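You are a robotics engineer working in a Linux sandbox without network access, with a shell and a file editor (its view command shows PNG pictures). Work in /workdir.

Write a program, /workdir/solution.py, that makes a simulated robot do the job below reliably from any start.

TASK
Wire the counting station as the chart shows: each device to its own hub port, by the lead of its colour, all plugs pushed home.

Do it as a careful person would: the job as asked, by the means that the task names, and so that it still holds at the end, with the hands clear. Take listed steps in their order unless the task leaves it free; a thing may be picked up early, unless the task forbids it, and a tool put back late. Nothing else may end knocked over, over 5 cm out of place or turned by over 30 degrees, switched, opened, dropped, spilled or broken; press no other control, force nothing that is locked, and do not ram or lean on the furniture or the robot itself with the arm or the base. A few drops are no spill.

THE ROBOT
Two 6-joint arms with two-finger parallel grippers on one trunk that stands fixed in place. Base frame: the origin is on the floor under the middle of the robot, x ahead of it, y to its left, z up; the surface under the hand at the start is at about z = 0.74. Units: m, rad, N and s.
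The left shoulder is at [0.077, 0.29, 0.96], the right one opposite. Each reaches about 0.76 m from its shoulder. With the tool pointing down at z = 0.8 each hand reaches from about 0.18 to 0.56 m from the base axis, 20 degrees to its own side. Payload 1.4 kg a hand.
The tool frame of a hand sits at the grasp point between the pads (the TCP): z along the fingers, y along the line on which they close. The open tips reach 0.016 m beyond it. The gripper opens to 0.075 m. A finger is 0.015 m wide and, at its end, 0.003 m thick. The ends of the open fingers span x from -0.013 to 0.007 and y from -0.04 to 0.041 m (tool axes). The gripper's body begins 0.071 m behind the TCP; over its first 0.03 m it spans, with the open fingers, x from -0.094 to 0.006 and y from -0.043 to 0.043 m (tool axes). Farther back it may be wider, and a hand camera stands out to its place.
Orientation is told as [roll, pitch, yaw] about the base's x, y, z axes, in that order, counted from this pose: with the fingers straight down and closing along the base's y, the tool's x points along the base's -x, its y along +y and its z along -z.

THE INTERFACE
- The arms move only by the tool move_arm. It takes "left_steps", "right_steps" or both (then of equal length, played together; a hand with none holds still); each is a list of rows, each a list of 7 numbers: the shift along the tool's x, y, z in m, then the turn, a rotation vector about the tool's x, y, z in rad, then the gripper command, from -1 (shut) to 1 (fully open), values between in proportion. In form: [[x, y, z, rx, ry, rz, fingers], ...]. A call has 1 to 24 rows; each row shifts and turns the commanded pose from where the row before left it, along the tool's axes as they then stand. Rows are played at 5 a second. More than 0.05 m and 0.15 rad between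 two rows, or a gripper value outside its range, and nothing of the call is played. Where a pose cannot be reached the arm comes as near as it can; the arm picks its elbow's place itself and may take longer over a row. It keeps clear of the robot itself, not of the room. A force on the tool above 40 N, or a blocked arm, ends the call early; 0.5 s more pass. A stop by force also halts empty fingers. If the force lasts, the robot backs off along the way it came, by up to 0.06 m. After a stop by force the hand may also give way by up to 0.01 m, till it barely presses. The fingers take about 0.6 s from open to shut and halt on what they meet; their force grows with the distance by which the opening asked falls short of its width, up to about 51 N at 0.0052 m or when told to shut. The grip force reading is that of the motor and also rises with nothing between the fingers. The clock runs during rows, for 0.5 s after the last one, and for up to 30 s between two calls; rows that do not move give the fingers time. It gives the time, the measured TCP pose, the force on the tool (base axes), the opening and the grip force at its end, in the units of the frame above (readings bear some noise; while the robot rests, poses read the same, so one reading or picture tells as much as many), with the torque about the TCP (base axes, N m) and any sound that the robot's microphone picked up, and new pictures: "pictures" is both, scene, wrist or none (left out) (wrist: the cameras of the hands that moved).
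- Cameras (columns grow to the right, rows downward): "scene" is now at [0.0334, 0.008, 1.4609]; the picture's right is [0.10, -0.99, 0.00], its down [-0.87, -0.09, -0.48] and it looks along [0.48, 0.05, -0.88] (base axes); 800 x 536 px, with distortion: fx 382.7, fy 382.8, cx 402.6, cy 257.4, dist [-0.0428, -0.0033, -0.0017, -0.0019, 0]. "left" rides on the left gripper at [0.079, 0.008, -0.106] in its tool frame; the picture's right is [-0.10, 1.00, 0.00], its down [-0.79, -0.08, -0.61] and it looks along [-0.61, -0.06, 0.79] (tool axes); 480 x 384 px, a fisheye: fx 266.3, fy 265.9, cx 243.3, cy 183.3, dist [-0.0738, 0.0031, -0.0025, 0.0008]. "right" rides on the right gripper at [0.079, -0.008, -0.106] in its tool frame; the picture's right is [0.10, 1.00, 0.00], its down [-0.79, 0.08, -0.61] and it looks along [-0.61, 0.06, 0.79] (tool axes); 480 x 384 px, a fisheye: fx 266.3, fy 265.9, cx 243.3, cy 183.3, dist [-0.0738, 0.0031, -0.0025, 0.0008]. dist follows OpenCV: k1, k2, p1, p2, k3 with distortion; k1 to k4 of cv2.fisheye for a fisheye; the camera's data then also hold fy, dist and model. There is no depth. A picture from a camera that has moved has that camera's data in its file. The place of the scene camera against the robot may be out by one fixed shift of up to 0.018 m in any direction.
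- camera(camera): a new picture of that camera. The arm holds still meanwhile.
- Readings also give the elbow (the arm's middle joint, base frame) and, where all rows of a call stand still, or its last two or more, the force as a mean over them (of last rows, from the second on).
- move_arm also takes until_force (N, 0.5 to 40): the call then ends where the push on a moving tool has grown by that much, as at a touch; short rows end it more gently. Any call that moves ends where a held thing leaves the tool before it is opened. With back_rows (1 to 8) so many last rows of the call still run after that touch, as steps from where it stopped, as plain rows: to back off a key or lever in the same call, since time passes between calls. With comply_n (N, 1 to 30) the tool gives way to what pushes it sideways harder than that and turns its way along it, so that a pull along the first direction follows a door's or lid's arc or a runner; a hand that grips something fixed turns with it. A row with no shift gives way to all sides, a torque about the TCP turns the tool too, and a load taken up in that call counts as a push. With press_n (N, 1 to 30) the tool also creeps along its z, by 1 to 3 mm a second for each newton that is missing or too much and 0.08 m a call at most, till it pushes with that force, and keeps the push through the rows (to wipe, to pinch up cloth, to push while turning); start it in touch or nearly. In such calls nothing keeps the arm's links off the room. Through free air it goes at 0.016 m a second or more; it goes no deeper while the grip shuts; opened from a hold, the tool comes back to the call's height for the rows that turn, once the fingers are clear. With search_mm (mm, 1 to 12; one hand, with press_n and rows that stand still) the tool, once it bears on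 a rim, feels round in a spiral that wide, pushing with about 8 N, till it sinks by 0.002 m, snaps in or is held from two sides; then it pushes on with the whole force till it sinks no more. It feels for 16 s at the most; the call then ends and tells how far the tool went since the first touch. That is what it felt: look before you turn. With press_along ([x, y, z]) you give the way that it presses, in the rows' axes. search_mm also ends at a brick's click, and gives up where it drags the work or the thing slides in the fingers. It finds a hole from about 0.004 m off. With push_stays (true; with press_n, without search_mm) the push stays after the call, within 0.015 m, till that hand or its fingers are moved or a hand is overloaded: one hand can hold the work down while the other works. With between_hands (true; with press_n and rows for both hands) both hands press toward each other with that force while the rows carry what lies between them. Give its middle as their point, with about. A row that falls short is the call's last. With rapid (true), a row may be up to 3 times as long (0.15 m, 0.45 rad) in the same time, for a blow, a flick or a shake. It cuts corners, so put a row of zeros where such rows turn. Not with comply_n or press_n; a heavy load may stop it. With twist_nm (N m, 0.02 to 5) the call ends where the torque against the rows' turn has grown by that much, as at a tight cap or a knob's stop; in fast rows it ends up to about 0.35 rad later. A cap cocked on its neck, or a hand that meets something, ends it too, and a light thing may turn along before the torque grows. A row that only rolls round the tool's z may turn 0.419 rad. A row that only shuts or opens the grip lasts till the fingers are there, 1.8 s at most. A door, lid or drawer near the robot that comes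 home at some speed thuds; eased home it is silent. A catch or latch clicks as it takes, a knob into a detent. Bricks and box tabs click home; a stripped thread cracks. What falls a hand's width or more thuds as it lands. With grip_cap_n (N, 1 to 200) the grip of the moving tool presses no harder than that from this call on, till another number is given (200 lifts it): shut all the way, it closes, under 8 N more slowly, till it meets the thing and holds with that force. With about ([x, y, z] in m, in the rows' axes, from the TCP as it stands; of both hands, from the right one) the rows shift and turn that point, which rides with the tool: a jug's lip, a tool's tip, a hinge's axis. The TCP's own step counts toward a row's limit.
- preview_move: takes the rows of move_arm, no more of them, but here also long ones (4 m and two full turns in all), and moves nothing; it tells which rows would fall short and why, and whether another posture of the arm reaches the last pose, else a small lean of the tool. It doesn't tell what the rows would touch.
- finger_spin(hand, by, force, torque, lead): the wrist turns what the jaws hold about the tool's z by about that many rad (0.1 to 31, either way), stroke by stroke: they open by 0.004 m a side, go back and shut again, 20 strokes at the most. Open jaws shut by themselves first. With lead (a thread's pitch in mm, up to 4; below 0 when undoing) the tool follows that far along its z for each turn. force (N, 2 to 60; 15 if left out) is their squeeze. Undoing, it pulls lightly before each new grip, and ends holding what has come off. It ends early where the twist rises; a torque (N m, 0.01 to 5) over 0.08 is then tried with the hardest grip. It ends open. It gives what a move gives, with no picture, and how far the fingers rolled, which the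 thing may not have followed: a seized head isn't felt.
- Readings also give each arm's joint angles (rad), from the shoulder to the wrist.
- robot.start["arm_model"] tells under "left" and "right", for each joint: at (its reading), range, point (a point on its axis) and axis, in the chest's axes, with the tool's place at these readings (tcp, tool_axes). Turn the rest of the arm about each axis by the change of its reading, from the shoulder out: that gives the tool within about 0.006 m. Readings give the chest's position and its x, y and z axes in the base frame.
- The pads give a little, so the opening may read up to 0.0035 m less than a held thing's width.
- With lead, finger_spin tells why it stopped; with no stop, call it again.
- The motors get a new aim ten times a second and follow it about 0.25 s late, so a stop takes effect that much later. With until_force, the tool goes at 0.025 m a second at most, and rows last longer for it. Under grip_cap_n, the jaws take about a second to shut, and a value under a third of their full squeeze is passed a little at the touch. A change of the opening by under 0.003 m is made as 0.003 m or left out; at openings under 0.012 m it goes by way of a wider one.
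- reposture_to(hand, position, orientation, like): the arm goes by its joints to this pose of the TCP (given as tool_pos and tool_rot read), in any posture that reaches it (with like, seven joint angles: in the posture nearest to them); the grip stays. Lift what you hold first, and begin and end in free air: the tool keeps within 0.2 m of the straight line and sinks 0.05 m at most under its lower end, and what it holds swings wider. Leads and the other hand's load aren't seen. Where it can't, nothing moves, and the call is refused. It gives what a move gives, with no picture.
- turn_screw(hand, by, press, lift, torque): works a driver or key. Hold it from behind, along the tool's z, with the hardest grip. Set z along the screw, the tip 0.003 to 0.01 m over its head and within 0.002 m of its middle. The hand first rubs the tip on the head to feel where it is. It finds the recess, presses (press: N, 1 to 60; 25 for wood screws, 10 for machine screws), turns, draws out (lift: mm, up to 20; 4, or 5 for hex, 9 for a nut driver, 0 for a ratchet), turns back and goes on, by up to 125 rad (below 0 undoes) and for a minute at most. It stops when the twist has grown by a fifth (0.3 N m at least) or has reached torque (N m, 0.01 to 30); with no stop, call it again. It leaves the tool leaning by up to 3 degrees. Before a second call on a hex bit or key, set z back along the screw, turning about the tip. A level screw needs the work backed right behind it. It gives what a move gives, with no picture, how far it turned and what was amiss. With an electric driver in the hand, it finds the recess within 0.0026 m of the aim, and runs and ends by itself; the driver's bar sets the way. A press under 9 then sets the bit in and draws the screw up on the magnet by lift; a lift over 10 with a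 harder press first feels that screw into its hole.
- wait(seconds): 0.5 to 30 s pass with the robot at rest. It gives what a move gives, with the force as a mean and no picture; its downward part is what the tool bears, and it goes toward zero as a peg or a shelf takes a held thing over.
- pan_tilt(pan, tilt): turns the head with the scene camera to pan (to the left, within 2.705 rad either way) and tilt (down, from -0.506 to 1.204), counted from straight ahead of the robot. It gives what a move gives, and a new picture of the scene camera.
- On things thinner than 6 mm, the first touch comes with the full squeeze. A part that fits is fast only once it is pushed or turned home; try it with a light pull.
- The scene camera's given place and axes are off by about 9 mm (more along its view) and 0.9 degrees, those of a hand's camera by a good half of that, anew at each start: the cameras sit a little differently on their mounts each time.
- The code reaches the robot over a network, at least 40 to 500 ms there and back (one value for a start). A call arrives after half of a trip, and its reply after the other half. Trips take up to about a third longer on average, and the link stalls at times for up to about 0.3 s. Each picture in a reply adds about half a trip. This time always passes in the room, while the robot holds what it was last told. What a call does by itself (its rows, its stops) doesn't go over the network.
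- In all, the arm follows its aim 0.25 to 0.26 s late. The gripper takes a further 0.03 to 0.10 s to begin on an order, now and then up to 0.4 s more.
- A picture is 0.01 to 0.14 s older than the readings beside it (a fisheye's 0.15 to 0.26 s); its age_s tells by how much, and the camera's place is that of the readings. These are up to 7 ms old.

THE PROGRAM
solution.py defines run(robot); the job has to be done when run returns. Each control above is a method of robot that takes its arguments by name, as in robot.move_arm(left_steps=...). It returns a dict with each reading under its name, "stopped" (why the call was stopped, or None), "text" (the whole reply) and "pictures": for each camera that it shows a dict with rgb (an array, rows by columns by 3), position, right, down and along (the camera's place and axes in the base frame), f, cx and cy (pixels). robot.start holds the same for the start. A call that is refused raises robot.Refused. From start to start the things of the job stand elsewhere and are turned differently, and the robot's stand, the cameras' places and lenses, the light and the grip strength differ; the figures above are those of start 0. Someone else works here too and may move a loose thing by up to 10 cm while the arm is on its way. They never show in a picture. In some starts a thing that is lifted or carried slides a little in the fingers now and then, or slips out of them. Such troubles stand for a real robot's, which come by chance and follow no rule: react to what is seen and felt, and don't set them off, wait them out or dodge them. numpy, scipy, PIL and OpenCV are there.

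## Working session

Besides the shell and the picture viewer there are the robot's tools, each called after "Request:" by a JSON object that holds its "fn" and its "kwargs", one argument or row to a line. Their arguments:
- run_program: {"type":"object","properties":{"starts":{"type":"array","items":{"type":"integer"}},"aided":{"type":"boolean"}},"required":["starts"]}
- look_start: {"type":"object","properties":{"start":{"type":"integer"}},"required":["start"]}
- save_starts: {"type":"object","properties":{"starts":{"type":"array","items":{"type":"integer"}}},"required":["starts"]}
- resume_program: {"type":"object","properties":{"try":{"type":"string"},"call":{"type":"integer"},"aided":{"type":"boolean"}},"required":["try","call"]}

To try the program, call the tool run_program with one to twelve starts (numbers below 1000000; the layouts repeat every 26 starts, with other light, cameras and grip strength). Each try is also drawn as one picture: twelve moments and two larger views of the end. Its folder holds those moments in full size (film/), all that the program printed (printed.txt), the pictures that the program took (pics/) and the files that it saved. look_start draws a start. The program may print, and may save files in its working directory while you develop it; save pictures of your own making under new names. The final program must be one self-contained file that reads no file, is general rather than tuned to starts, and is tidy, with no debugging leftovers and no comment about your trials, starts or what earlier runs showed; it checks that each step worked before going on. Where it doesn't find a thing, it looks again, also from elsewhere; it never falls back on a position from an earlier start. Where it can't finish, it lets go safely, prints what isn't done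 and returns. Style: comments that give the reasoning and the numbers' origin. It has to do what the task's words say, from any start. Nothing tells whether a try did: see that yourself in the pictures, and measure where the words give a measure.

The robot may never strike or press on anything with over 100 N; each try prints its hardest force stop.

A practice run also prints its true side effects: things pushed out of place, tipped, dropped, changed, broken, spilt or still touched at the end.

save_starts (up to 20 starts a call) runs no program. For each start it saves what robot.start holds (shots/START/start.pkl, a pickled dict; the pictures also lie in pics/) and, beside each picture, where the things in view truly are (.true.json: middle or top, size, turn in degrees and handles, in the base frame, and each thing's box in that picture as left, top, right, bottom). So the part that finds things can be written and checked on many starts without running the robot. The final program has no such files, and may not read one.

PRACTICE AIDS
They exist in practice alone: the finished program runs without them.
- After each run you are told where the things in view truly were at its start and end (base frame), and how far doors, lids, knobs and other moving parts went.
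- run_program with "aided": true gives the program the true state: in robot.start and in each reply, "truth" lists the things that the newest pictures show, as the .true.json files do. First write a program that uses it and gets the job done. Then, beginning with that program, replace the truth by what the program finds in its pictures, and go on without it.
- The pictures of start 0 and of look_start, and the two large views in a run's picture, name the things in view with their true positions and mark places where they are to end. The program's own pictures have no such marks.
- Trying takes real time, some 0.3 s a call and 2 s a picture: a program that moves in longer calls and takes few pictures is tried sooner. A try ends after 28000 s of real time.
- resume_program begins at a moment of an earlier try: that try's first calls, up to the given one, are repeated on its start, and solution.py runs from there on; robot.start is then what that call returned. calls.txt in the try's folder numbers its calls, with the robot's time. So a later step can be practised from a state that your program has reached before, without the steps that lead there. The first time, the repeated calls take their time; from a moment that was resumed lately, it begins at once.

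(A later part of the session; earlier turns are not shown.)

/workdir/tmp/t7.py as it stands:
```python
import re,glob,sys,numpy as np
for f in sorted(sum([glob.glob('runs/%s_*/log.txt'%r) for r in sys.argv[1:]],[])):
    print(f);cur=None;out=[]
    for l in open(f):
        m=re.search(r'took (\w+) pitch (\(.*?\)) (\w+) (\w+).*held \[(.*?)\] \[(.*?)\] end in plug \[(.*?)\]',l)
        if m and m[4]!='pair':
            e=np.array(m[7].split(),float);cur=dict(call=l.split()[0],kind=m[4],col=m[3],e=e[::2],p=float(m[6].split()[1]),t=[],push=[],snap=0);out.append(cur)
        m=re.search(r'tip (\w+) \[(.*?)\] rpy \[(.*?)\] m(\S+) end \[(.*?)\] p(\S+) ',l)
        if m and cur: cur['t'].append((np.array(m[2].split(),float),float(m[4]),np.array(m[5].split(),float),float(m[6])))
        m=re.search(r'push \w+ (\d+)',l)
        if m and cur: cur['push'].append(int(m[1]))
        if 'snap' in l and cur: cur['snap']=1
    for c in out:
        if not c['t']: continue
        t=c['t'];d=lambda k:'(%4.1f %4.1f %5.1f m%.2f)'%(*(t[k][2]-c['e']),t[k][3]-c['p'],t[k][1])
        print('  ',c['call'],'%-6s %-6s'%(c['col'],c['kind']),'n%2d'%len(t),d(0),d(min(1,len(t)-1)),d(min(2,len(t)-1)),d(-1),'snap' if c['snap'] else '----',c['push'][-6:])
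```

View /workdir/start0/pics/000_scene.png

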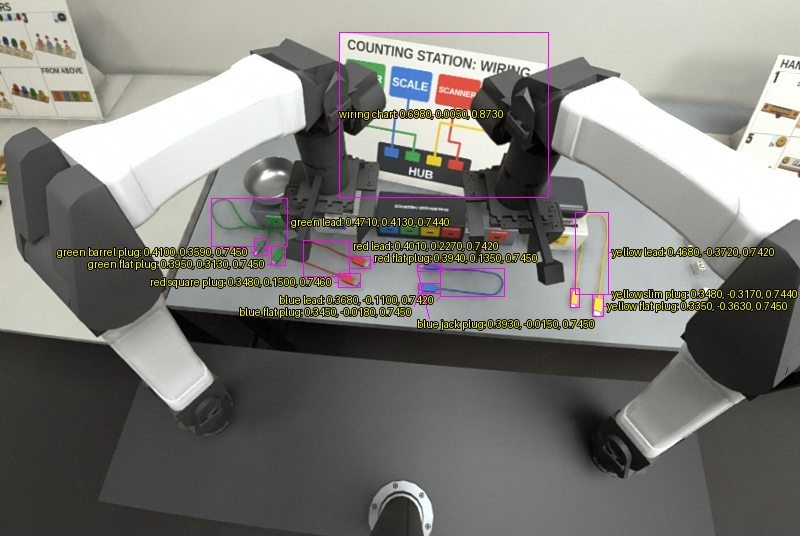

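```bash
cd /workdir; ls runs | tail -12; ls runs/043_start61 | head -30; python3 tmp/t7.py 043 | tail -70; grep -n -B12 -A6 "force on" runs/043_start61/log.txt | cut -c1-220; grep -n -B10 -A6 "Setback" runs/043_start55/log.txt | cut -c1-220
```

```text
041_start33
041_start36
041_start37
042_start36
043_start20
043_start21
043_start23
043_start24
043_start55
043_start60
043_start61
043_start64
calls.txt
cp_020.pkl
cp_021.pkl
cp_043.pkl
cp_044.pkl
cp_065.pkl
cp_066.pkl
cp_067.pkl
cp_094.pkl
cp_124.pkl
cp_151.pkl
cp_178.pkl
cp_199.pkl
cp_220.pkl
cp_221.pkl
cp_255.pkl
cp_282.pkl
cp_302.pkl
cp_325.pkl
cp_326.pkl
cp_353.pkl
film
film.png
log.txt
ov_022_000.jpg
ov_022_001.jpg
ov_026_002.jpg
ov_032_003.jpg
ov_045_004.jpg
ov_045_005.jpg
   170 blue   flat   n 4 (-2.2  0.0   0.9 m0.93) (-3.1  0.1   0.9 m0.95) (-3.0  0.3   0.8 m0.93) (-2.9  0.2  -0.2 m0.88) snap [12, 19]
   198 blue   jack   n 5 (-2.2  0.2  -0.6 m0.93) (-2.4  0.5  -0.7 m0.77) (-2.5  0.5   0.1 m0.96) (-2.4  0.5  -0.5 m0.92) snap [12, 19, 25]
   270 yellow slim   n 4 (-2.6  1.4  -0.4 m0.86) (-3.6  1.2   0.4 m0.69) (-3.7  1.2   0.7 m0.67) (-3.7  1.0   0.9 m0.69) snap [12, 19]
   297 yellow flat   n 4 (-1.2  0.0   0.0 m0.83) (-1.7  0.1  -0.1 m0.66) (-1.8  0.0  -0.3 m0.73) (-1.9  0.1  -0.3 m0.78) snap [12, 19]
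   346 green  barrel n 4 (-1.7  2.1   5.3 m0.89) (-2.3  2.3   6.0 m0.82) (-2.3  2.5   6.6 m0.94) (-2.3  2.7   6.5 m0.94) snap [12, 19]
   373 green  flat   n 4 ( 0.7 -0.7   0.0 m0.86) (-0.1 -1.1   1.5 m0.85) (-0.1 -0.8   1.7 m0.81) (-0.1 -0.6   1.7 m0.65) snap [12, 19]
runs/043_start21/log.txt
   101 red    flat   n 4 ( 0.3  0.3   1.4 m0.68) (-0.9  0.6   0.7 m0.62) (-0.9  0.6   0.6 m0.49) (-0.9  0.6  -0.1 m0.65) snap [12, 19]
   127 red    square n 5 ( 0.0  0.3  -0.1 m0.81) ( 0.0  0.9  -2.6 m0.84) (-0.2  0.7  -1.1 m0.78) (-0.4  0.5  -0.7 m0.84) snap [12, 19, 25]
   157 blue   flat   n 4 (-0.6 -0.4  -0.8 m0.89) (-1.2 -0.1  -0.8 m0.90) (-1.3 -0.1  -0.8 m0.89) (-1.3 -0.3  -0.7 m0.89) snap [12, 19]
   184 blue   jack   n 5 (-2.9  0.3   0.3 m0.85) (-3.4  0.1   1.2 m0.90) (-3.3  0.5   0.5 m0.74) (-3.4  0.1   0.1 m0.96) snap [12, 19, 25]
   258 yellow slim   n 5 (-3.2  1.2  -0.4 m0.79) (-4.1  1.2  -0.6 m0.88) (-4.2  1.2  -0.3 m0.85) (-4.3  1.3  -0.1 m0.79) snap [12, 19, 25]
   290 yellow flat   n 5 (-3.9  0.1   2.1 m0.87) (-5.1  0.2   1.8 m0.71) (-5.1  0.3   1.0 m0.86) (-5.2  0.3   1.4 m0.92) snap [12, 19, 25]
   361 green  barrel n 5 (-3.1  0.2   2.9 m0.92) (-3.7  0.2   3.1 m0.86) (-3.7  0.1   2.4 m0.96) (-3.7  0.2   2.0 m0.98) snap [12, 19, 25]
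   391 green  flat   n 4 ( 0.5 -0.7   0.4 m0.81) ( 0.0 -0.6   0.7 m0.77) ( 0.0 -0.4   0.6 m0.78) ( 0.1 -0.4   0.3 m0.80) snap [12, 19]
runs/043_start23/log.txt
   76 red    flat   n 4 (-0.4  0.4   1.2 m0.55) (-1.4  0.9   1.9 m0.60) (-1.4  0.9   1.9 m0.41) (-1.4  0.9   1.9 m0.51) snap [12, 19]
   103 red    square n 5 (-1.1  0.4   1.3 m0.72) (-1.3  0.5  -0.2 m0.61) (-1.3  0.4  -0.4 m0.51) (-1.4  0.4   0.0 m0.51) snap [12, 19, 25]
   133 blue   flat   n 8 (-1.1 -1.4  -2.0 m0.95) (-1.7 -1.5  -1.6 m0.85) (-1.8 -0.9  -0.4 m0.96) (-1.8 -0.5  -1.6 m0.89) snap [12, 12, 12, 19]
   168 blue   jack   n 5 (-2.4 -0.7  -2.4 m0.90) (-2.2 -0.2  -2.7 m0.87) (-2.3 -0.4  -3.0 m0.91) (-2.4 -0.5  -3.0 m0.92) snap [12, 19, 25]
   240 yellow slim   n 6 ( 0.4  1.4  -1.0 m0.83) ( 1.0  1.4  -1.5 m0.68) ( 1.0  1.3  -1.8 m0.69) ( 0.9  1.1  -1.7 m0.74) snap [12, 19, 25]
   272 yellow flat   n 4 (-2.1  0.1   0.6 m0.75) (-3.2  0.6   0.8 m0.79) (-3.2  0.3   0.3 m0.74) (-3.2  0.2   0.4 m0.66) snap [12, 19]
   341 green  barrel n 5 (-0.9  0.3  -3.4 m0.89) (-2.1  0.2  -3.5 m0.82) (-2.0  0.1  -3.7 m0.84) (-2.0 -0.1  -3.6 m0.71) snap [12, 19, 25]
   371 green  flat   n13 ( 2.1 -0.8  -3.8 m0.80) ( 1.0  0.3  -6.8 m0.63) ( 0.8  0.1  -5.5 m0.74) ( 0.7 -0.2  -4.1 m0.00) snap [12, 12, 12, 12, 12, 19]
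runs/043_start24/log.txt
   96 red    flat   n 4 (-1.7  0.5   2.7 m0.82) (-3.3  0.4   0.6 m0.79) (-3.3  0.7  -0.2 m0.78) (-3.3  0.6  -0.4 m0.83) snap [12, 19]
   123 red    square n 5 (-0.5  0.8  -0.7 m0.82) (-1.7  1.1  -1.4 m0.68) (-1.7  0.8  -2.1 m0.77) (-1.9  0.7  -1.2 m0.77) snap [12, 19, 25]
   153 blue   flat   n 4 (-1.5 -0.3  -1.3 m0.96) (-1.0  0.0  -1.6 m0.87) (-1.2 -0.9  -0.4 m0.94) (-1.2 -0.7   0.1 m0.92) snap [12, 19]
   180 blue   jack   n 5 (-0.6  0.3  -0.8 m0.95) (-0.7  0.4  -0.9 m0.93) (-0.7  0.3  -1.0 m0.95) (-0.6  0.6  -1.3 m0.94) snap [12, 19, 25]
   252 yellow slim   n 4 (-2.2  1.9   0.5 m0.84) (-2.3  1.8   0.5 m0.88) (-2.3  1.6   0.9 m0.85) (-2.4  1.8   1.0 m0.83) snap [12, 19]
   278 yellow flat   n 4 (-1.2  0.2   0.2 m0.81) (-2.1  0.5   0.3 m0.85) (-2.1  0.3  -0.1 m0.79) (-2.0 -0.1  -0.9 m0.79) snap [12, 19]
   327 green  barrel n 5 (-1.9  1.0  -0.9 m0.88) (-2.1  1.0  -1.4 m0.78) (-2.1  1.0  -1.0 m0.88) (-2.1  1.0  -1.7 m0.91) snap [12, 19, 25]
   357 green  flat   n 4 ( 0.4 -0.4  -1.4 m0.88) ( 0.5 -0.4   0.2 m0.80) ( 0.6 -0.4  -0.5 m0.79) ( 0.6 -0.2  -0.5 m0.79) snap [12, 19]
runs/043_start55/log.txt
   94 red    flat   n 4 ( 0.0  0.0   0.0 m0.40) (-0.7  0.0  -0.5 m0.55) (-0.8 -0.2  -0.5 m0.57) (-0.8 -0.4  -0.3 m0.60) snap [12, 19]
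   126 red    square n 5 (-3.9 -0.2   0.9 m0.82) (-3.8 -0.5  -2.5 m0.80) (-4.0 -0.4  -1.6 m0.79) (-4.0 -0.3  -1.1 m0.79) snap [12, 19, 25]
   155 blue   flat   n 4 (-0.8 -0.4  -1.0 m0.88) (-2.3 -0.5  -0.7 m0.90) (-2.3  0.0  -0.2 m0.89) (-2.3  0.0   0.2 m0.83) snap [12, 19]
   183 blue   jack   n 4 (-2.6  0.9   0.7 m0.86) (-2.1  0.6   0.1 m0.94) (-2.2  0.4   1.0 m0.93) (-2.2  0.4   0.2 m0.90) snap [12, 19]
   259 yellow slim   n 7 (-6.8  2.1  -0.1 m0.89) (-5.3  2.8  -0.7 m0.81) (-5.3  2.0  -1.4 m0.82) (-5.3  3.3 -24.8 m0.68) ---- [12, 19, 25, 30]
   305 yellow slim   n 4 (-6.9  3.2   0.4 m0.78) (-7.5  2.8  -1.5 m0.92) (-7.5  3.3  -1.7 m0.86) (-7.6  3.4  -1.8 m0.91) snap [12, 19]
   331 yellow flat   n 4 (-1.2 -0.3   0.2 m0.71) (-2.2 -0.1  -0.1 m0.79) (-2.1  0.0  -0.5 m0.80) (-2.2  0.0  -0.5 m0.68) snap [12, 19]
   379 green  barrel n 5 (-0.2  0.2  -2.5 m0.84) (-0.6  0.1  -1.4 m0.82) (-0.6 -0.2  -1.9 m0.80) (-0.6  0.2  -2.8 m0.72) snap [12, 19, 25]
   409 green  flat   n 4 ( 1.3 -0.5   0.6 m0.83) ( 0.3  0.0   0.7 m0.85) ( 0.3  0.0   0.7 m0.00) ( 0.3 -0.3   0.7 m0.76) snap [12, 19]
runs/043_start60/log.txt
   112 red    flat   n 4 ( 0.8  0.4   1.1 m0.71) ( 0.8  0.4   1.1 m0.37) ( 0.8  0.1   0.3 m0.65) ( 0.8 -0.1  -0.4 m0.64) snap [12, 19]
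   139 red    square n 5 ( 0.3 -0.4  -0.8 m0.82) (-0.3 -0.2  -2.1 m0.80) (-0.3 -0.3  -1.9 m0.67) (-0.5 -0.3  -1.3 m0.73) snap [12, 19, 25]
   169 blue   flat   n 4 ( 0.1 -0.3  -1.1 m0.97) (-1.2 -0.1  -0.9 m0.91) (-1.1  0.0  -1.4 m0.87) (-1.1  0.0  -1.1 m0.94) snap [12, 19]
   196 blue   jack   n 5 (-1.5  0.0   0.2 m0.92) (-1.4  0.2  -0.1 m0.84) (-1.4  0.4   0.1 m0.91) (-1.4  0.6  -0.9 m0.97) snap [12, 19, 25]
   270 yellow slim   n 4 (-1.8  0.8  -0.6 m0.86) (-3.0  0.8   0.0 m0.84) (-3.1  0.7  -0.2 m0.72) (-3.1  0.6   0.0 m0.70) snap [12, 19]
   298 yellow flat   n 4 (-0.2 -0.2   1.4 m0.80) (-0.4  0.2   1.2 m0.81) (-0.4  0.0   1.0 m0.71) (-0.5 -0.2   0.9 m0.75) snap [12, 19]
   348 green  barrel n 4 (-1.9  2.5   5.7 m0.96) (-2.6  2.7   5.9 m0.83) (-2.6  2.7   5.7 m0.86) (-2.6  2.8   5.9 m0.84) snap [12, 19]
   375 green  flat   n 4 ( 0.3 -0.6   0.8 m0.83) (-0.1 -0.6   0.4 m0.83) (-0.1 -0.1   0.9 m0.98) (-0.1  0.1   0.7 m0.87) snap [12, 19]
runs/043_start61/log.txt
   73 red    flat   n 4 (-0.2 -0.1   0.1 m0.61) (-0.8  0.1   0.3 m0.67) (-0.9  0.0   0.5 m0.65) (-0.9 -0.1   0.5 m0.55) snap [12, 19]
   100 red    square n 5 (-0.8 -0.4  -2.3 m0.90) (-0.5 -0.4  -4.5 m0.72) (-0.5  0.0  -4.1 m0.69) (-0.6  0.0  -4.0 m0.62) snap [12, 19, 25]
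   130 blue   flat   n 4 (-2.0 -0.4  -1.1 m0.88) (-3.1 -0.3  -0.4 m0.85) (-3.1 -0.1  -0.7 m0.86) (-3.1  0.0  -1.3 m0.86) snap [12, 19]
   157 blue   jack   n 4 (-1.8  1.0   0.5 m0.86) (-1.7  1.1  -0.4 m0.79) (-1.7  0.5   0.0 m0.90) (-1.7  0.5  -0.4 m0.95) snap [12, 19]
   230 yellow slim   n 6 (-3.2  0.0  -0.2 m0.75) (-5.9  0.0   0.0 m0.89) (-5.9  0.3  -0.3 m0.93) (-6.0  0.9   0.6 m0.91) snap [12, 12, 19]
   261 yellow flat   n 4 (-0.4 -0.7  -0.9 m0.90) (-1.0 -0.5  -1.8 m0.88) (-1.1  0.1  -1.8 m0.74) (-1.1  0.1  -2.2 m0.92) snap [12, 19]
   332 green  barrel n 4 (-0.5  0.6  -0.3 m0.70) (-1.4  0.3  -0.9 m0.76) (-1.5  0.2  -0.5 m0.83) (-1.5  0.3  -0.9 m0.86) snap [12, 19]
   359 green  flat   n 5 ( 1.2 -0.4   1.1 m0.80) ( 0.6 -0.3   0.1 m0.73) ( 0.5 -0.1   0.7 m0.81) ( 0.4  0.0   0.4 m0.81) snap [12, 19]
runs/043_start64/log.txt
   75 red    flat   n 4 (-0.2  0.1   1.2 m0.62) (-0.7  0.3   0.8 m0.66) (-0.7  0.3   0.5 m0.55) (-0.7  0.2   0.4 m0.58) snap [12, 19]
   102 red    square n 5 (-0.9 -0.2   0.6 m0.88) (-0.9  0.2   0.0 m0.69) (-0.9  0.2   0.0 m0.44) (-0.9  0.3  -0.2 m0.65) snap [12, 19, 25]
   132 blue   flat   n 4 ( 1.0  0.4   1.1 m0.90) ( 0.0  0.3   1.7 m0.89) (-0.1  0.5   1.8 m0.90) ( 0.0  0.5   1.4 m0.90) snap [12, 19]
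   159 blue   jack   n 4 (-0.8  0.8   1.7 m0.89) (-0.4  1.0   1.6 m0.77) (-0.5  0.7   2.3 m0.93) (-0.6  0.2   2.8 m0.90) snap [12, 19]
   228 yellow slim   n 4 (-2.9  1.1  -1.5 m0.85) (-3.0  1.0  -0.5 m0.82) (-3.0  1.0  -0.7 m0.85) (-3.0  1.3  -0.8 m0.79) snap [12, 19]
   255 yellow flat   n 6 (-4.4  0.8   0.3 m0.83) (-5.9  1.3   1.0 m0.80) (-5.9  1.7   1.0 m0.77) (-6.0  1.3   0.6 m0.76) snap [12, 12, 19]
   308 green  barrel n 4 ( 0.0  1.1   2.0 m0.69) (-1.6  1.0   2.1 m0.80) (-1.6  1.5   1.6 m0.76) (-1.5  1.7   1.1 m0.81) snap [12, 19]
   335 green  flat   n 4 ( 3.0 -1.0  -1.7 m0.94) ( 1.1 -0.7  -1.4 m0.76) ( 1.1 -0.8  -0.9 m0.93) ( 1.0 -0.7  -0.2 m0.79) snap [12, 19]
132- 283   601   pair green pair( -50, 472, 176) s0 f0.00 m0.95 w 61.7 gap 34.1 True
133- 287   613   took left pitch (0, True, 0) green pair( -51, 473, 175) s0 f0.00 m0.94 w 27.3 held [15.2  0.  11.4] [-179.8    0.2    0. ] end in plug [-10.2  -0.   -4.6]
134- 287   613   carry left pair [-88.4 352.   29. ] [  0.    0.  122.7] (0.2,)
135- 293   628   part green flat( -82, 355, -57) s0 f0.00 m0.62 green barrel( -95, 348, -58) s0 f0.00 m0.95 gap 0.6
136- 302   643 SURVEY home [1, 2, 4, 5, 6, 7]
137- 302   643   sees radi green flat( -60, 361, -52) s541 f0.86 m0.84 green barrel(-102, 334, -59) s358 f0.81 m0.83
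138- 303   650   hover green flat( -61, 362, -51) s0 f0.00 m0.95 tilt 1 off [-0.7  0.8  0.6] marks 124
139- 303   650   hover green barrel(-101, 331, -59) s0 f0.00 m0.88 tilt -0 off [ 1.  -2.7  0.3] marks 124
140- 303   650   pair green pair( -80, 348, -55) s0 f0.00 m0.88 w 64.9 gap 37.2 True
141- 308   662   took left pitch (-0.6, False, 0) green pair( -79, 348, -55) s0 f0.00 m0.69 w 27.3 held [-12.1   0.   22.7] [-179.7  -34.3 -180. ] end in plug [-17.9  -0.   -4.1]
142- 308   662   carry left pair [-77.6 354.5  29. ] [ -0.  -34.4 -28.6] (0.1,)
143- 313   671   part green flat( -67, 359, -29) s0 f0.00 m0.66 green barrel( -73, 346, -26) s0 f0.00 m0.80 gap 0.6
144: 320   680    ! move_arm stopped in row 1 (left hand): the force on the tool passed its limit at 40 N (the readings are from after the stop); the commanded pose is now the measured one None []
145- 325   686 SURVEY home [1, 2, 4, 5, 6, 7]
146- 325   686   sees radi green flat( -46, 373, -27) s551 f0.88 m0.84 green barrel( -66, 335, -27) s367 f0.85 m0.82
147- 326   686 SURVEY home [1, 2, 4, 5, 6, 7]
148- 326   686   sees radi green flat( -46, 373, -27) s548 f0.88 m0.83 green barrel( -66, 335, -27) s373 f0.86 m0.85
149- 327   693   hover green barrel( -66, 336, -24) s0 f0.00 m0.90 tilt -1 off [-0.6  0.6 -0. ] marks 194
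150- 332   702   took left pitch (-0.7, False, 0) green barrel( -66, 335, -25) s0 f0.00 m0.66 w 9.8 held [-11.6   0.   25.8] [180.  -41.5 180. ] end in plug [-19.    0.   -3.7]
115- 268   592     push slim 12
116- 270   596     tip slim [-0.2  0.  -0.8] rpy [ 0.   0.7 -0.1] m0.83 end [-24.1  -2.9] p-42.3 F [-2.  0. -2.] marks 123
117- 270   596     push slim 19
118- 272   603     tip slim [ 2.1 -0.1  0.1] rpy [-0.   1.7  0.1] m0.78 end [-24.   -2.7] p-44.6 F [-0. -0. -2.] marks 126
119- 272   603     push slim 25
120- 273   610    ! move_arm stopped in row 24 (right hand): the arm was blocked; the commanded pose is now the measured one None []
121- 276   611     tip slim [ 3.3 -0.6 -0.1] rpy [ 0.3 17.7 -0.2] m0.77 end [-24.1  -1.3] p-63.8 F [0. 0. 0.] marks 129
122- 276   611     push slim 30
123- 277   616    ! move_arm None None ['right hand out of reach, approached as far as the arm can: row 13 (row 13: joint 4 at its end (1 is at the shoulder); short by 0.006 m and 0.052 rad)']
124- 280   617     tip slim [ 1.7 -1.9 22. ] rpy [ 0.6  2.5 -0.4] m0.68 end [-24.1  -1.7] p-65.4 F [0. 0. 0.] marks 134
125:Setback: the right hand cannot reach [-0.054 -0.29   0.044]
126- 281   620    ! move_arm stopped in row 2 (right hand): the arm was blocked; the commanded pose is now the measured one None ['right hand out of reach, approached as far as the arm can: row 1 (row 1: joint 4 at its e
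127- 288   634   inspect 7 none marks 216
128- 291   638 SURVEY home [1, 2, 5, 6]
129- 291   638   sees radi yellow flat( -61,-229,  21) s542 f0.85 m0.94 yellow slim( -22,-285,  17) s443 f0.87 m0.91
130- 292   647   hover yellow slim^-6( -26,-286,  16) s0 f0.00 m0.94 tilt 1 off [-4.1 -1.6  1.8] marks 234
131- 305   668   took right pitch (-0.7, False, 0) yellow slim^5( -29,-287,  17) s0 f0.00 m0.93 w 11.8 held [-12.7   0.   22.8] [180.  -40.3 180. ] end in plug [-17.9   0.   -6.2]
```

```bash
cd /workdir; sed -n 100,128p runs/043_start55/log.txt | cut -c1-200; cat tmp/ov.py | head -40; cat dev/build.sh; ls runs/043_start55 | grep ov_2[5-8]
```

```text
 227   510   hover yellow slim( -69,-256,  70) s0 f0.00 m0.95 tilt 1 off [-1.3 -0.5  0.7] marks 207
 227   510   pair yellow pair( -90,-248,  70) s0 f0.00 m0.95 w 57.5 gap 27.5 True
 235   528   took right pitch (-0.3, False, 0) yellow pair( -91,-250,  70) s0 f0.00 m0.95 w 29.1 held [-10.8   0.   16.9] [-179.8  -17.4 -180. ] end in plug [-15.3  -0.   -3.9]
 235   528   carry right pair [ -73.3 -257.3   29.8] [  0.  -17.2  28.6] (0.1,)
 240   538   part yellow flat( -72,-250,  28) s0 f0.00 m0.67 yellow slim( -65,-264,  29) s0 f0.00 m0.91 gap 0.7
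 250   552 SURVEY home [1, 2, 5, 6]
 250   552   sees radi yellow flat( -62,-231,  29) s540 f0.85 m0.94 yellow slim( -54,-278,  30) s432 f0.82 m0.91
 251   552 SURVEY home [1, 2, 5, 6]
 251   552   sees radi yellow flat( -62,-231,  29) s546 f0.86 m0.95 yellow slim( -54,-278,  30) s429 f0.82 m0.92
 252   562   hover yellow slim( -56,-278,  30) s0 f0.00 m0.91 tilt 1 off [-2.3 -0.6  0.7] marks 204
 259   574   took right pitch (-0.7, False, 0) yellow slim( -60,-281,  30) s0 f0.00 m0.94 w 11.8 held [-12.5   0.   24.5] [180.  -40.6 180. ] end in plug [-18.8   0.   -5. ]
 259   574   carry right slim [ -50.4 -290.4   44.4] [  0.  -40.6   0. ] (0.048, False)
 264   583     tip slim [-13.4  -0.2  -3. ] rpy [-0.   0.5  0.2] m0.89 end [-25.6  -2.9] p-40.7 F [1. 0. 0.] marks 130
 266   587     tip slim [-5.2  1.7 -0.5] rpy [0.  0.6 0.2] m0.81 end [-24.1  -2.2] p-41.3 F [-0.  1.  1.] marks 124
 268   592     tip slim [-0.1  0.1 -0.7] rpy [-0.1  1.2  0.1] m0.82 end [-24.1  -3. ] p-42.0 F [-5. -0. -0.] marks 123
 268   592     push slim 12
 270   596     tip slim [-0.2  0.  -0.8] rpy [ 0.   0.7 -0.1] m0.83 end [-24.1  -2.9] p-42.3 F [-2.  0. -2.] marks 123
 270   596     push slim 19
 272   603     tip slim [ 2.1 -0.1  0.1] rpy [-0.   1.7  0.1] m0.78 end [-24.   -2.7] p-44.6 F [-0. -0. -2.] marks 126
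 272   603     push slim 25
 273   610    ! move_arm stopped in row 24 (right hand): the arm was blocked; the commanded pose is now the measured one None []
 276   611     tip slim [ 3.3 -0.6 -0.1] rpy [ 0.3 17.7 -0.2] m0.77 end [-24.1  -1.3] p-63.8 F [0. 0. 0.] marks 129
 276   611     push slim 30
 277   616    ! move_arm None None ['right hand out of reach, approached as far as the arm can: row 13 (row 13: joint 4 at its end (1 is at the shoulder); short by 0.006 m and 0.052 rad)']
 280   617     tip slim [ 1.7 -1.9 22. ] rpy [ 0.6  2.5 -0.4] m0.68 end [-24.1  -1.7] p-65.4 F [0. 0. 0.] marks 134
Setback: the right hand cannot reach [-0.054 -0.29   0.044]
 281   620    ! move_arm stopped in row 2 (right hand): the arm was blocked; the commanded pose is now the measured one None ['right hand out of reach, approached as far as the arm can: row 1 (row 1: 
 288   634   inspect 7 none marks 216
 291   638 SURVEY home [1, 2, 5, 6]
"""ov.py RUN call,call-call,... [cols] : overlays of those calls -> b.png"""
import sys,glob,cv2,numpy as np,os
d=glob.glob('/workdir/runs/%s*'%sys.argv[1])[0]
rs=[tuple(map(int,(x.split('-')*2)[:2])) for x in sys.argv[2].split(',')]
n=int(sys.argv[3]) if len(sys.argv)>3 else 4
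F=[f for f in sorted(glob.glob(d+'/ov_*_*.jpg')) if any(a<=int(os.path.basename(f).split('_')[1])<=b for a,b in rs)]
w=1560//n;h=w*11//13
T=[cv2.resize(cv2.imread(f),(w,h),interpolation=cv2.INTER_AREA) for f in F]
while len(T)%n: T.append(T[0]*0)
cv2.imwrite('/workdir/tmp/b.png',np.vstack([np.hstack(T[i:i+n]) for i in range(0,len(T),n)]))
#!/bin/bash
cd /workdir/dev; cat p[0-9]_*.py > sol.py
ov_252_049.jpg
ov_259_050.jpg
ov_264_051.jpg
ov_266_052.jpg
ov_268_053.jpg
ov_270_054.jpg
ov_272_055.jpg
ov_276_056.jpg
ov_280_057.jpg
ov_288_058.jpg
```

```bash
cd /workdir; cat dev/harness.py; cat tmp/t7.py
```

```text
import resource,sys,pickle,time,traceback,os
sys.path.insert(0,'/workdir/dev')
import sol
from sol import *
np.set_printoptions(linewidth=200,suppress=True)
sys.stdout=open('log.txt','w',buffering=1) if '/runs/' in os.getcwd() else sys.stdout
REC=[];G=dict(verb=1,calls=0,t=0,job=None,img=0,truth=None)
def show(P): return '%s %s'%((P[:3,3]*1000).round(1),np.degrees(hand_angles(P)).round(1))
def showp(P): return '%s %s'%((P[:3,3]*1000).round(1),np.degrees(Rotation.from_matrix(P[:3,:3]).as_euler('xyz')).round(1))
def desc(p): return 'None' if p is None else '%s %s%s(%4.0f,%4.0f,%4.0f) s%.0f f%.2f m%.2f'%(p.colour,p.kind,'^%.0f'%np.degrees(p.roll) if abs(p.roll)>0.07 else '',*(p.middle[:2]*1000),np.degrees(heading(p.frame)),p.score,p.fill,p.match)
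def say(*a): print('%4d %5.0f'%(G['calls'],G['t']),*a,flush=True)
class Spy:
    def __init__(s,r): s.r=r;s.start=r.start;s.Refused=r.Refused
    def __getattr__(s,k):
        f=getattr(s.r,k)
        def g(**kw):
            if G['calls']>G.get('limit',640): raise SystemExit
            r=f(**kw);G['calls']+=1;G['t']=r.get('t',G['t'])
            if r.get('stopped') or r.get('heard') or 'out of reach' in r['text']: say('   !',k,r.get('stopped'),r.get('heard'),[l for l in r['text'].split('\n') if 'reach' in l or ': ' not in l])
            if 'truth' in r and r['truth']: G['truth']=r['truth']
            return r
        return g
def wrapm(cls,name,after=None,before=None):
    f=getattr(cls,name)
    def g(self,*a,**k):
        if before: before(self,*a,**k)
        r=f(self,*a,**k)
        if after: after(self,r,*a,**k)
        return r
    setattr(cls,name,g)
def overlay(view,plugs,name,centre=None,Z=4,W=130,H=110,pts=None):
    u=view.project(plugs[0].middle if centre is None else centre)
    x0,y0=int(u[0]-W/2),int(u[1]-H/2)
    im=cv2.getRectSubPix(view.lens['rgb'],(W,H),(float(np.clip(x0+(W-1)/2,0,479)),float(np.clip(y0+(H-1)/2,0,383))))
    im=cv2.resize(im[:,:,::-1],None,fx=Z,fy=Z,interpolation=cv2.INTER_CUBIC)
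    f=lambda px:((px-[x0,y0]+0.5)*Z-0.5)
    for p in plugs:
        for q in f(p.outline(view)[1]): cv2.circle(im,tuple(np.round(q).astype(int)),1,(255,255,255),-1)
        m=view.project(apply(p.frame,p.shape.metal));cv2.polylines(im,[np.round(f(m[hull(m)])).astype(np.int32)],True,(255,0,255),1)
    if pts is not None:
        for q in f(view.project(pts)): cv2.circle(im,tuple(np.round(q).astype(int)),2,(0,255,255),-1)
    im=np.ascontiguousarray(im[::-1,::-1]) if view.lens['model']=='fisheye' else im
    cv2.putText(im,'%d c%d %s'%(G['img'],G['calls'],name),(5,18),0,0.6,(0,255,255),2)
    cv2.imwrite('ov_%03d_%03d.jpg'%(G['calls'],G['img']),im);G['img']+=1
def topview(view,name):
    y,x=np.meshgrid(np.arange(0.58,-0.6,-0.0015),np.arange(0.14,-0.27,-0.0015))
    u=view.project(np.stack([x,y,0*x+0.004],-1)).astype(np.float32)
    im=cv2.remap(view.lens['rgb'],u[...,0],u[...,1],cv2.INTER_CUBIC)[:,:,::-1].copy()
    cv2.putText(im,name,(5,18),0,0.6,(0,255,255),2)
    return im
def a_look(arm,v,*a,**k):
    G['view']=v
    REC.append(dict(kind='look',call=G['calls'],side=arm.side,lens={k:x for k,x in v.lens.items() if k!='rgb'},pose=v.pose.copy(),tool=arm.pose,mount=arm.mount,marks=v.marks,joints=arm.joints,read=arm.read,command=arm.command))
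wrapm(Arm,'look',a_look)
def a_play(arm,r,*a,**k):
    G['F']=arm.base[:3,:3]@r.get(arm.side+'_force',[0,0,0])
    if G['verb']>1: say('     ',arm.side[0],show(arm.pose),'lag',((arm.read[:3,3]-arm.command[:3,3])*1000).round(1),'F',G['F'].round(1),'w',arm.width)
wrapm(Arm,'play',a_play)
def checkpoint(job):
    r=job.robot;job.robot=None
    for a in job.arms: a.robot=None
    pickle.dump((job,G['calls']),open('cp_%03d.pkl'%G['calls'],'wb'))
    job.robot=r
    for a in job.arms: a.robot=r
def slim(v):
    v.rgb=v.value=v.tints=v.masks=None
def a_survey(job,r):
    say('SURVEY home',sorted(job.home))
    cv2.imwrite('top_%03d.jpg'%G['calls'],topview(job.view,'call %d'%G['calls']))
    keep=job.view;import copy;job.view=copy.copy(keep);slim(job.view)
    for a in job.arms: slim(a.eye)
    checkpoint(job);job.view=keep
wrapm(Job,'survey',a_survey)
wrapm(Job,'loose_plugs',lambda j,r,l,v,*a:(say('  sees',v.lens['model'][:4],*map(desc,r.values())),[overlay(v,[p for p in r.values() if p],'hover',Z=2,W=260,H=220) for _ in [0] if v.lens['model']=='fisheye' and any(r.values())]))
wrapm(Pair,'found_again',lambda p,r,v,*a:say('  pair',desc(r),'w %.1f gap %.1f'%(r.shape.width*1000,r.gap*1000),r.tidy))
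wrapm(Hold,'part',None,lambda h,p:(say('  part',*map(desc,p.plugs),'gap %.1f'%(p.gap*1000)),overlay(G['view'],p.plugs,'part')))
wrapm(Plug,'found_again',lambda p,r,v,*a:(say('  hover',desc(r),'tilt %.0f'%np.degrees(tilt(r.frame)),'off',((r.middle-p.middle)*1000).round(1),'marks',v.marks),overlay(v,[r],'hover')))
wrapm(Hold,'carry',None,lambda h,g,*a,**k:say('  carry',h.arm.side,h.plug.kind,show(g),a))
wrapm(Job,'detour',lambda j,r,*a,**k:say('  detour',r[0].arm.side,'pitch',r[0].pitch,'rev',r[0].reverse,'lean',r[0].lean,'->',show(r[1])))
_att=Job.attempt
def att(self,step,*a):
    def inner(*a):
        try: step(*a)
        except Trouble: raise
        except Exception:
            traceback.print_exc(file=sys.stdout);raise
    return _att(self,inner,*a)
Job.attempt=att
def whole(robot):
    init=Job.__init__
    def grab(self,r): init(self,r);G['job']=self
    Job.__init__=grab
    try: sol.run(Spy(robot))
    finally: finish()
wrapm(Hold,'take',lambda h,r:(say('  took',h.arm.side,'pitch',h.grasp[1:],desc(h.plug),'w %.1f'%(h.arm.width*1000),'held',showp(h.held),'end in plug',(apply(inverse(h.held),FINGER_END)*1000).round(1)),overlay(G['view'],getattr(h.plug,'plugs',[h.plug]),'take')))
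def a_measure(h,r,*a):
    v=G['view'];e=apply(inverse(port_frame(h.port))@h.plug.frame,[h.plug.shape.tip,0,0])
    say('    tip',h.plug.kind,(e*1000).round(1),'rpy',np.degrees(Rotation.from_matrix(h.plug.frame[:3,:3]).as_euler('xyz')).round(1),'m%.2f'%h.plug.match,'end',(apply(inverse(h.held),FINGER_END)*1000).round(1)[::2],'p%.1f'%np.degrees(Rotation.from_matrix(h.held[:3,:3]).as_euler('xyz'))[1],'F',G['F'].round(0),'marks',v.marks)
    REC[-1].update(plug=(h.plug.colour,h.plug.kind,h.plug.frame.copy()),holder=h.arm.pose,port=h.port,width=h.arm.width)
    overlay(v,[h.plug],'tip',pts=apply(port_frame(h.port),[[0,0,0]]),Z=6,W=86,H=73)
wrapm(Hold,'measure',a_measure)
def a_insp(j,p,v,hid,port):
    say('  inspect',port,'none' if p is None else 'x %.1f m%.2f'%(p.frame[0,3]*1000,p.match),'marks',v.marks)
    overlay(v,[p or Plug(j.station.colours[port],PORTS[port][2],port_frame(port))],'inspect',Z=6,W=86,H=73)
wrapm(Job,'seated',a_insp)
wrapm(Hold,'joints',None,lambda h,*a,**k:k.get('force',0)>8 and k.get('lean')==(0,0) and G.get('lastpush')!=G['calls'] and not G.update(lastpush=G['calls']) and say('    push',h.plug.kind,k['force']))
def a_prep(job,r):
    for a in job.arms: say('cal',a.side,len(a.sightings),a.fingertip_pixels() is not None,np.degrees(a.errors[:6]).round(1))
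    say('station',showp(job.station.frame))
wrapm(Job,'prepare',a_prep)
def start(robot,cp=None):
    spy=Spy(robot)
    if cp:
        job,G['calls']=pickle.load(open(cp,'rb'));job.robot=spy;job.__dict__.setdefault('failed',set())
        for a in job.arms: a.robot=spy;a.__dict__.setdefault('squeeze',14)
    else:
        job=Job(spy);job.prepare()
    G['job']=job
    return job
def finish():
    pickle.dump(REC,open('rec.pkl','wb'))
    say('END home',sorted(G['job'].home) if G['job'] else None,'cpu %.0f'%time.process_time(),'MB',resource.getrusage(0).ru_maxrss//1000)
import re,glob,sys,numpy as np
for f in sorted(sum([glob.glob('runs/%s_*/log.txt'%r) for r in sys.argv[1:]],[])):
    print(f);cur=None;out=[]
    for l in open(f):
        m=re.search(r'took (\w+) pitch (\(.*?\)) (\w+) (\w+).*held \[(.*?)\] \[(.*?)\] end in plug \[(.*?)\]',l)
        if m and m[4]!='pair':
            e=np.array(m[7].split(),float);cur=dict(call=l.split()[0],kind=m[4],col=m[3],e=e[::2],p=float(m[6].split()[1]),t=[],push=[],snap=0);out.append(cur)
        m=re.search(r'tip (\w+) \[(.*?)\] rpy \[(.*?)\] m(\S+) end \[(.*?)\] p(\S+) ',l)
        if m and cur: cur['t'].append((np.array(m[2].split(),float),float(m[4]),np.array(m[5].split(),float),float(m[6])))
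        m=re.search(r'push \w+ (\d+)',l)
        if m and cur: cur['push'].append(int(m[1]))
        if 'snap' in l and cur: cur['snap']=1
    for c in out:
        if not c['t']: continue
        t=c['t'];d=lambda k:'(%4.1f %4.1f %5.1f m%.2f)'%(*(t[k][2]-c['e']),t[k][3]-c['p'],t[k][1])
        print('  ',c['call'],'%-6s %-6s'%(c['col'],c['kind']),'n%2d'%len(t),d(0),d(min(1,len(t)-1)),d(min(2,len(t)-1)),d(-1),'snap' if c['snap'] else '----',c['push'][-6:])
```

```bash
cd /workdir; python3 tmp/ov.py 043_start55 252-288 4; python3 tmp/t7.py 040 041 043 | grep "slim\|runs" | cut -c1-170
```

```text
runs/040_start13/log.txt
   270 yellow slim   n 4 (-1.9  2.3   2.9 m0.86) (-2.7  2.6   3.0 m0.88) (-2.7  2.1   3.2 m0.89) (-2.8  2.2   3.5 m0.94) snap [12, 19]
runs/040_start14/log.txt
   234 yellow slim   n23 (-1.4  1.4   0.4 m0.81) (-0.7  1.1  -0.9 m0.62) (-0.7  0.9  -0.5 m0.66) (-0.6  0.7  -6.7 m0.61) ---- [12, 12, 12, 12, 12]
   299 yellow slim   n22 (-1.2  0.6  -1.5 m0.69) (-2.1  0.9  -1.2 m0.79) (-2.1  0.9  -1.7 m0.58) (-2.1  1.1  -7.5 m0.68) ---- [12, 12, 12, 12]
   365 yellow slim   n 8 (-2.5  1.3  -0.3 m0.74) (-3.5  1.7   0.1 m0.81) (-3.5  1.7  -0.3 m0.72) (-3.5  1.9  -2.2 m0.74) snap [12, 12, 19, 25]
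runs/040_start18/log.txt
   302 yellow slim   n12 (-1.1  1.2  -1.5 m0.84) (-0.5  0.7  -1.6 m0.81) (-0.5  0.8  -1.5 m0.73) (-0.7  0.3  -1.2 m0.76) snap [12, 12, 12, 12, 12, 19]
runs/040_start19/log.txt
   249 yellow slim   n 4 (-2.3  1.2  -0.2 m0.82) (-4.5  0.9   0.3 m0.90) (-4.6  1.2   0.0 m0.87) (-4.6  1.2  -0.1 m0.83) snap [12, 19]
runs/040_start22/log.txt
   239 yellow slim   n 4 (-1.7  1.2  -3.1 m0.87) (-2.2  1.2  -2.3 m0.96) (-2.2  1.1  -2.6 m0.90) (-2.3  1.2  -2.6 m0.89) snap [12, 19]
runs/040_start25/log.txt
   226 yellow slim   n 6 (-3.4  0.6  -1.5 m0.87) (-3.8  0.4  -1.1 m0.87) (-3.8  0.6  -1.5 m0.82) (-3.9  0.7  -1.8 m0.91) snap [12, 12, 19]
runs/041_start15/log.txt
   204 yellow slim   n10 (-2.2  0.9  -0.3 m0.84) (-3.1  1.1  -0.4 m0.85) (-3.2  1.2  -0.3 m0.86) (-3.4  7.5  -2.6 m0.62) snap [12, 12, 19, 25, 12, 19]
runs/041_start16/log.txt
   225 yellow slim   n 5 (-2.5  0.8  -1.9 m0.85) (-2.3  0.9  -1.3 m0.83) (-2.4  0.8  -1.6 m0.82) (-2.4  1.1  -1.9 m0.83) snap [12, 19, 25]
runs/041_start17/log.txt
   273 yellow slim   n 5 (-3.9  0.6  -2.8 m0.91) (-4.3  0.8  -2.6 m0.90) (-4.4  0.5  -2.6 m0.87) (-4.5  0.6  -2.4 m0.88) snap [12, 19, 25]
runs/041_start33/log.txt
   233 yellow slim   n 5 (-1.5  0.3  -1.8 m0.90) (-1.7  0.1  -2.1 m0.89) (-1.7  0.2  -2.1 m0.88) (-1.8  0.3  -1.9 m0.86) snap [12, 19, 25]
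runs/041_start36/log.txt
   259 yellow slim   n 4 (-2.8  1.7  -1.2 m0.73) (-5.5  2.5  -0.4 m0.88) (-5.5  2.3  -0.6 m0.90) (-5.5  2.4  -1.2 m0.85) ---- [12, 19]
runs/041_start37/log.txt
   251 yellow slim   n 4 (-3.1  1.1  -2.0 m0.88) (-2.9  0.7  -2.2 m0.82) (-3.0  1.0  -1.7 m0.88) (-3.0  0.8  -1.8 m0.77) snap [12, 19]
runs/043_start20/log.txt
   270 yellow slim   n 4 (-2.6  1.4  -0.4 m0.86) (-3.6  1.2   0.4 m0.69) (-3.7  1.2   0.7 m0.67) (-3.7  1.0   0.9 m0.69) snap [12, 19]
runs/043_start21/log.txt
   258 yellow slim   n 5 (-3.2  1.2  -0.4 m0.79) (-4.1  1.2  -0.6 m0.88) (-4.2  1.2  -0.3 m0.85) (-4.3  1.3  -0.1 m0.79) snap [12, 19, 25]
runs/043_start23/log.txt
   240 yellow slim   n 6 ( 0.4  1.4  -1.0 m0.83) ( 1.0  1.4  -1.5 m0.68) ( 1.0  1.3  -1.8 m0.69) ( 0.9  1.1  -1.7 m0.74) snap [12, 19, 25]
runs/043_start24/log.txt
   252 yellow slim   n 4 (-2.2  1.9   0.5 m0.84) (-2.3  1.8   0.5 m0.88) (-2.3  1.6   0.9 m0.85) (-2.4  1.8   1.0 m0.83) snap [12, 19]
runs/043_start55/log.txt
   259 yellow slim   n 7 (-6.8  2.1  -0.1 m0.89) (-5.3  2.8  -0.7 m0.81) (-5.3  2.0  -1.4 m0.82) (-5.3  3.3 -24.8 m0.68) ---- [12, 19, 25, 30]
   305 yellow slim   n 4 (-6.9  3.2   0.4 m0.78) (-7.5  2.8  -1.5 m0.92) (-7.5  3.3  -1.7 m0.86) (-7.6  3.4  -1.8 m0.91) snap [12, 19]
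runs/043_start60/log.txt
   270 yellow slim   n 4 (-1.8  0.8  -0.6 m0.86) (-3.0  0.8   0.0 m0.84) (-3.1  0.7  -0.2 m0.72) (-3.1  0.6   0.0 m0.70) snap [12, 19]
runs/043_start61/log.txt
   230 yellow slim   n 6 (-3.2  0.0  -0.2 m0.75) (-5.9  0.0   0.0 m0.89) (-5.9  0.3  -0.3 m0.93) (-6.0  0.9   0.6 m0.91) snap [12, 12, 19]
runs/043_start64/log.txt
   228 yellow slim   n 4 (-2.9  1.1  -1.5 m0.85) (-3.0  1.0  -0.5 m0.82) (-3.0  1.0  -0.7 m0.85) (-3.0  1.3  -0.8 m0.79) snap [12, 19]
```

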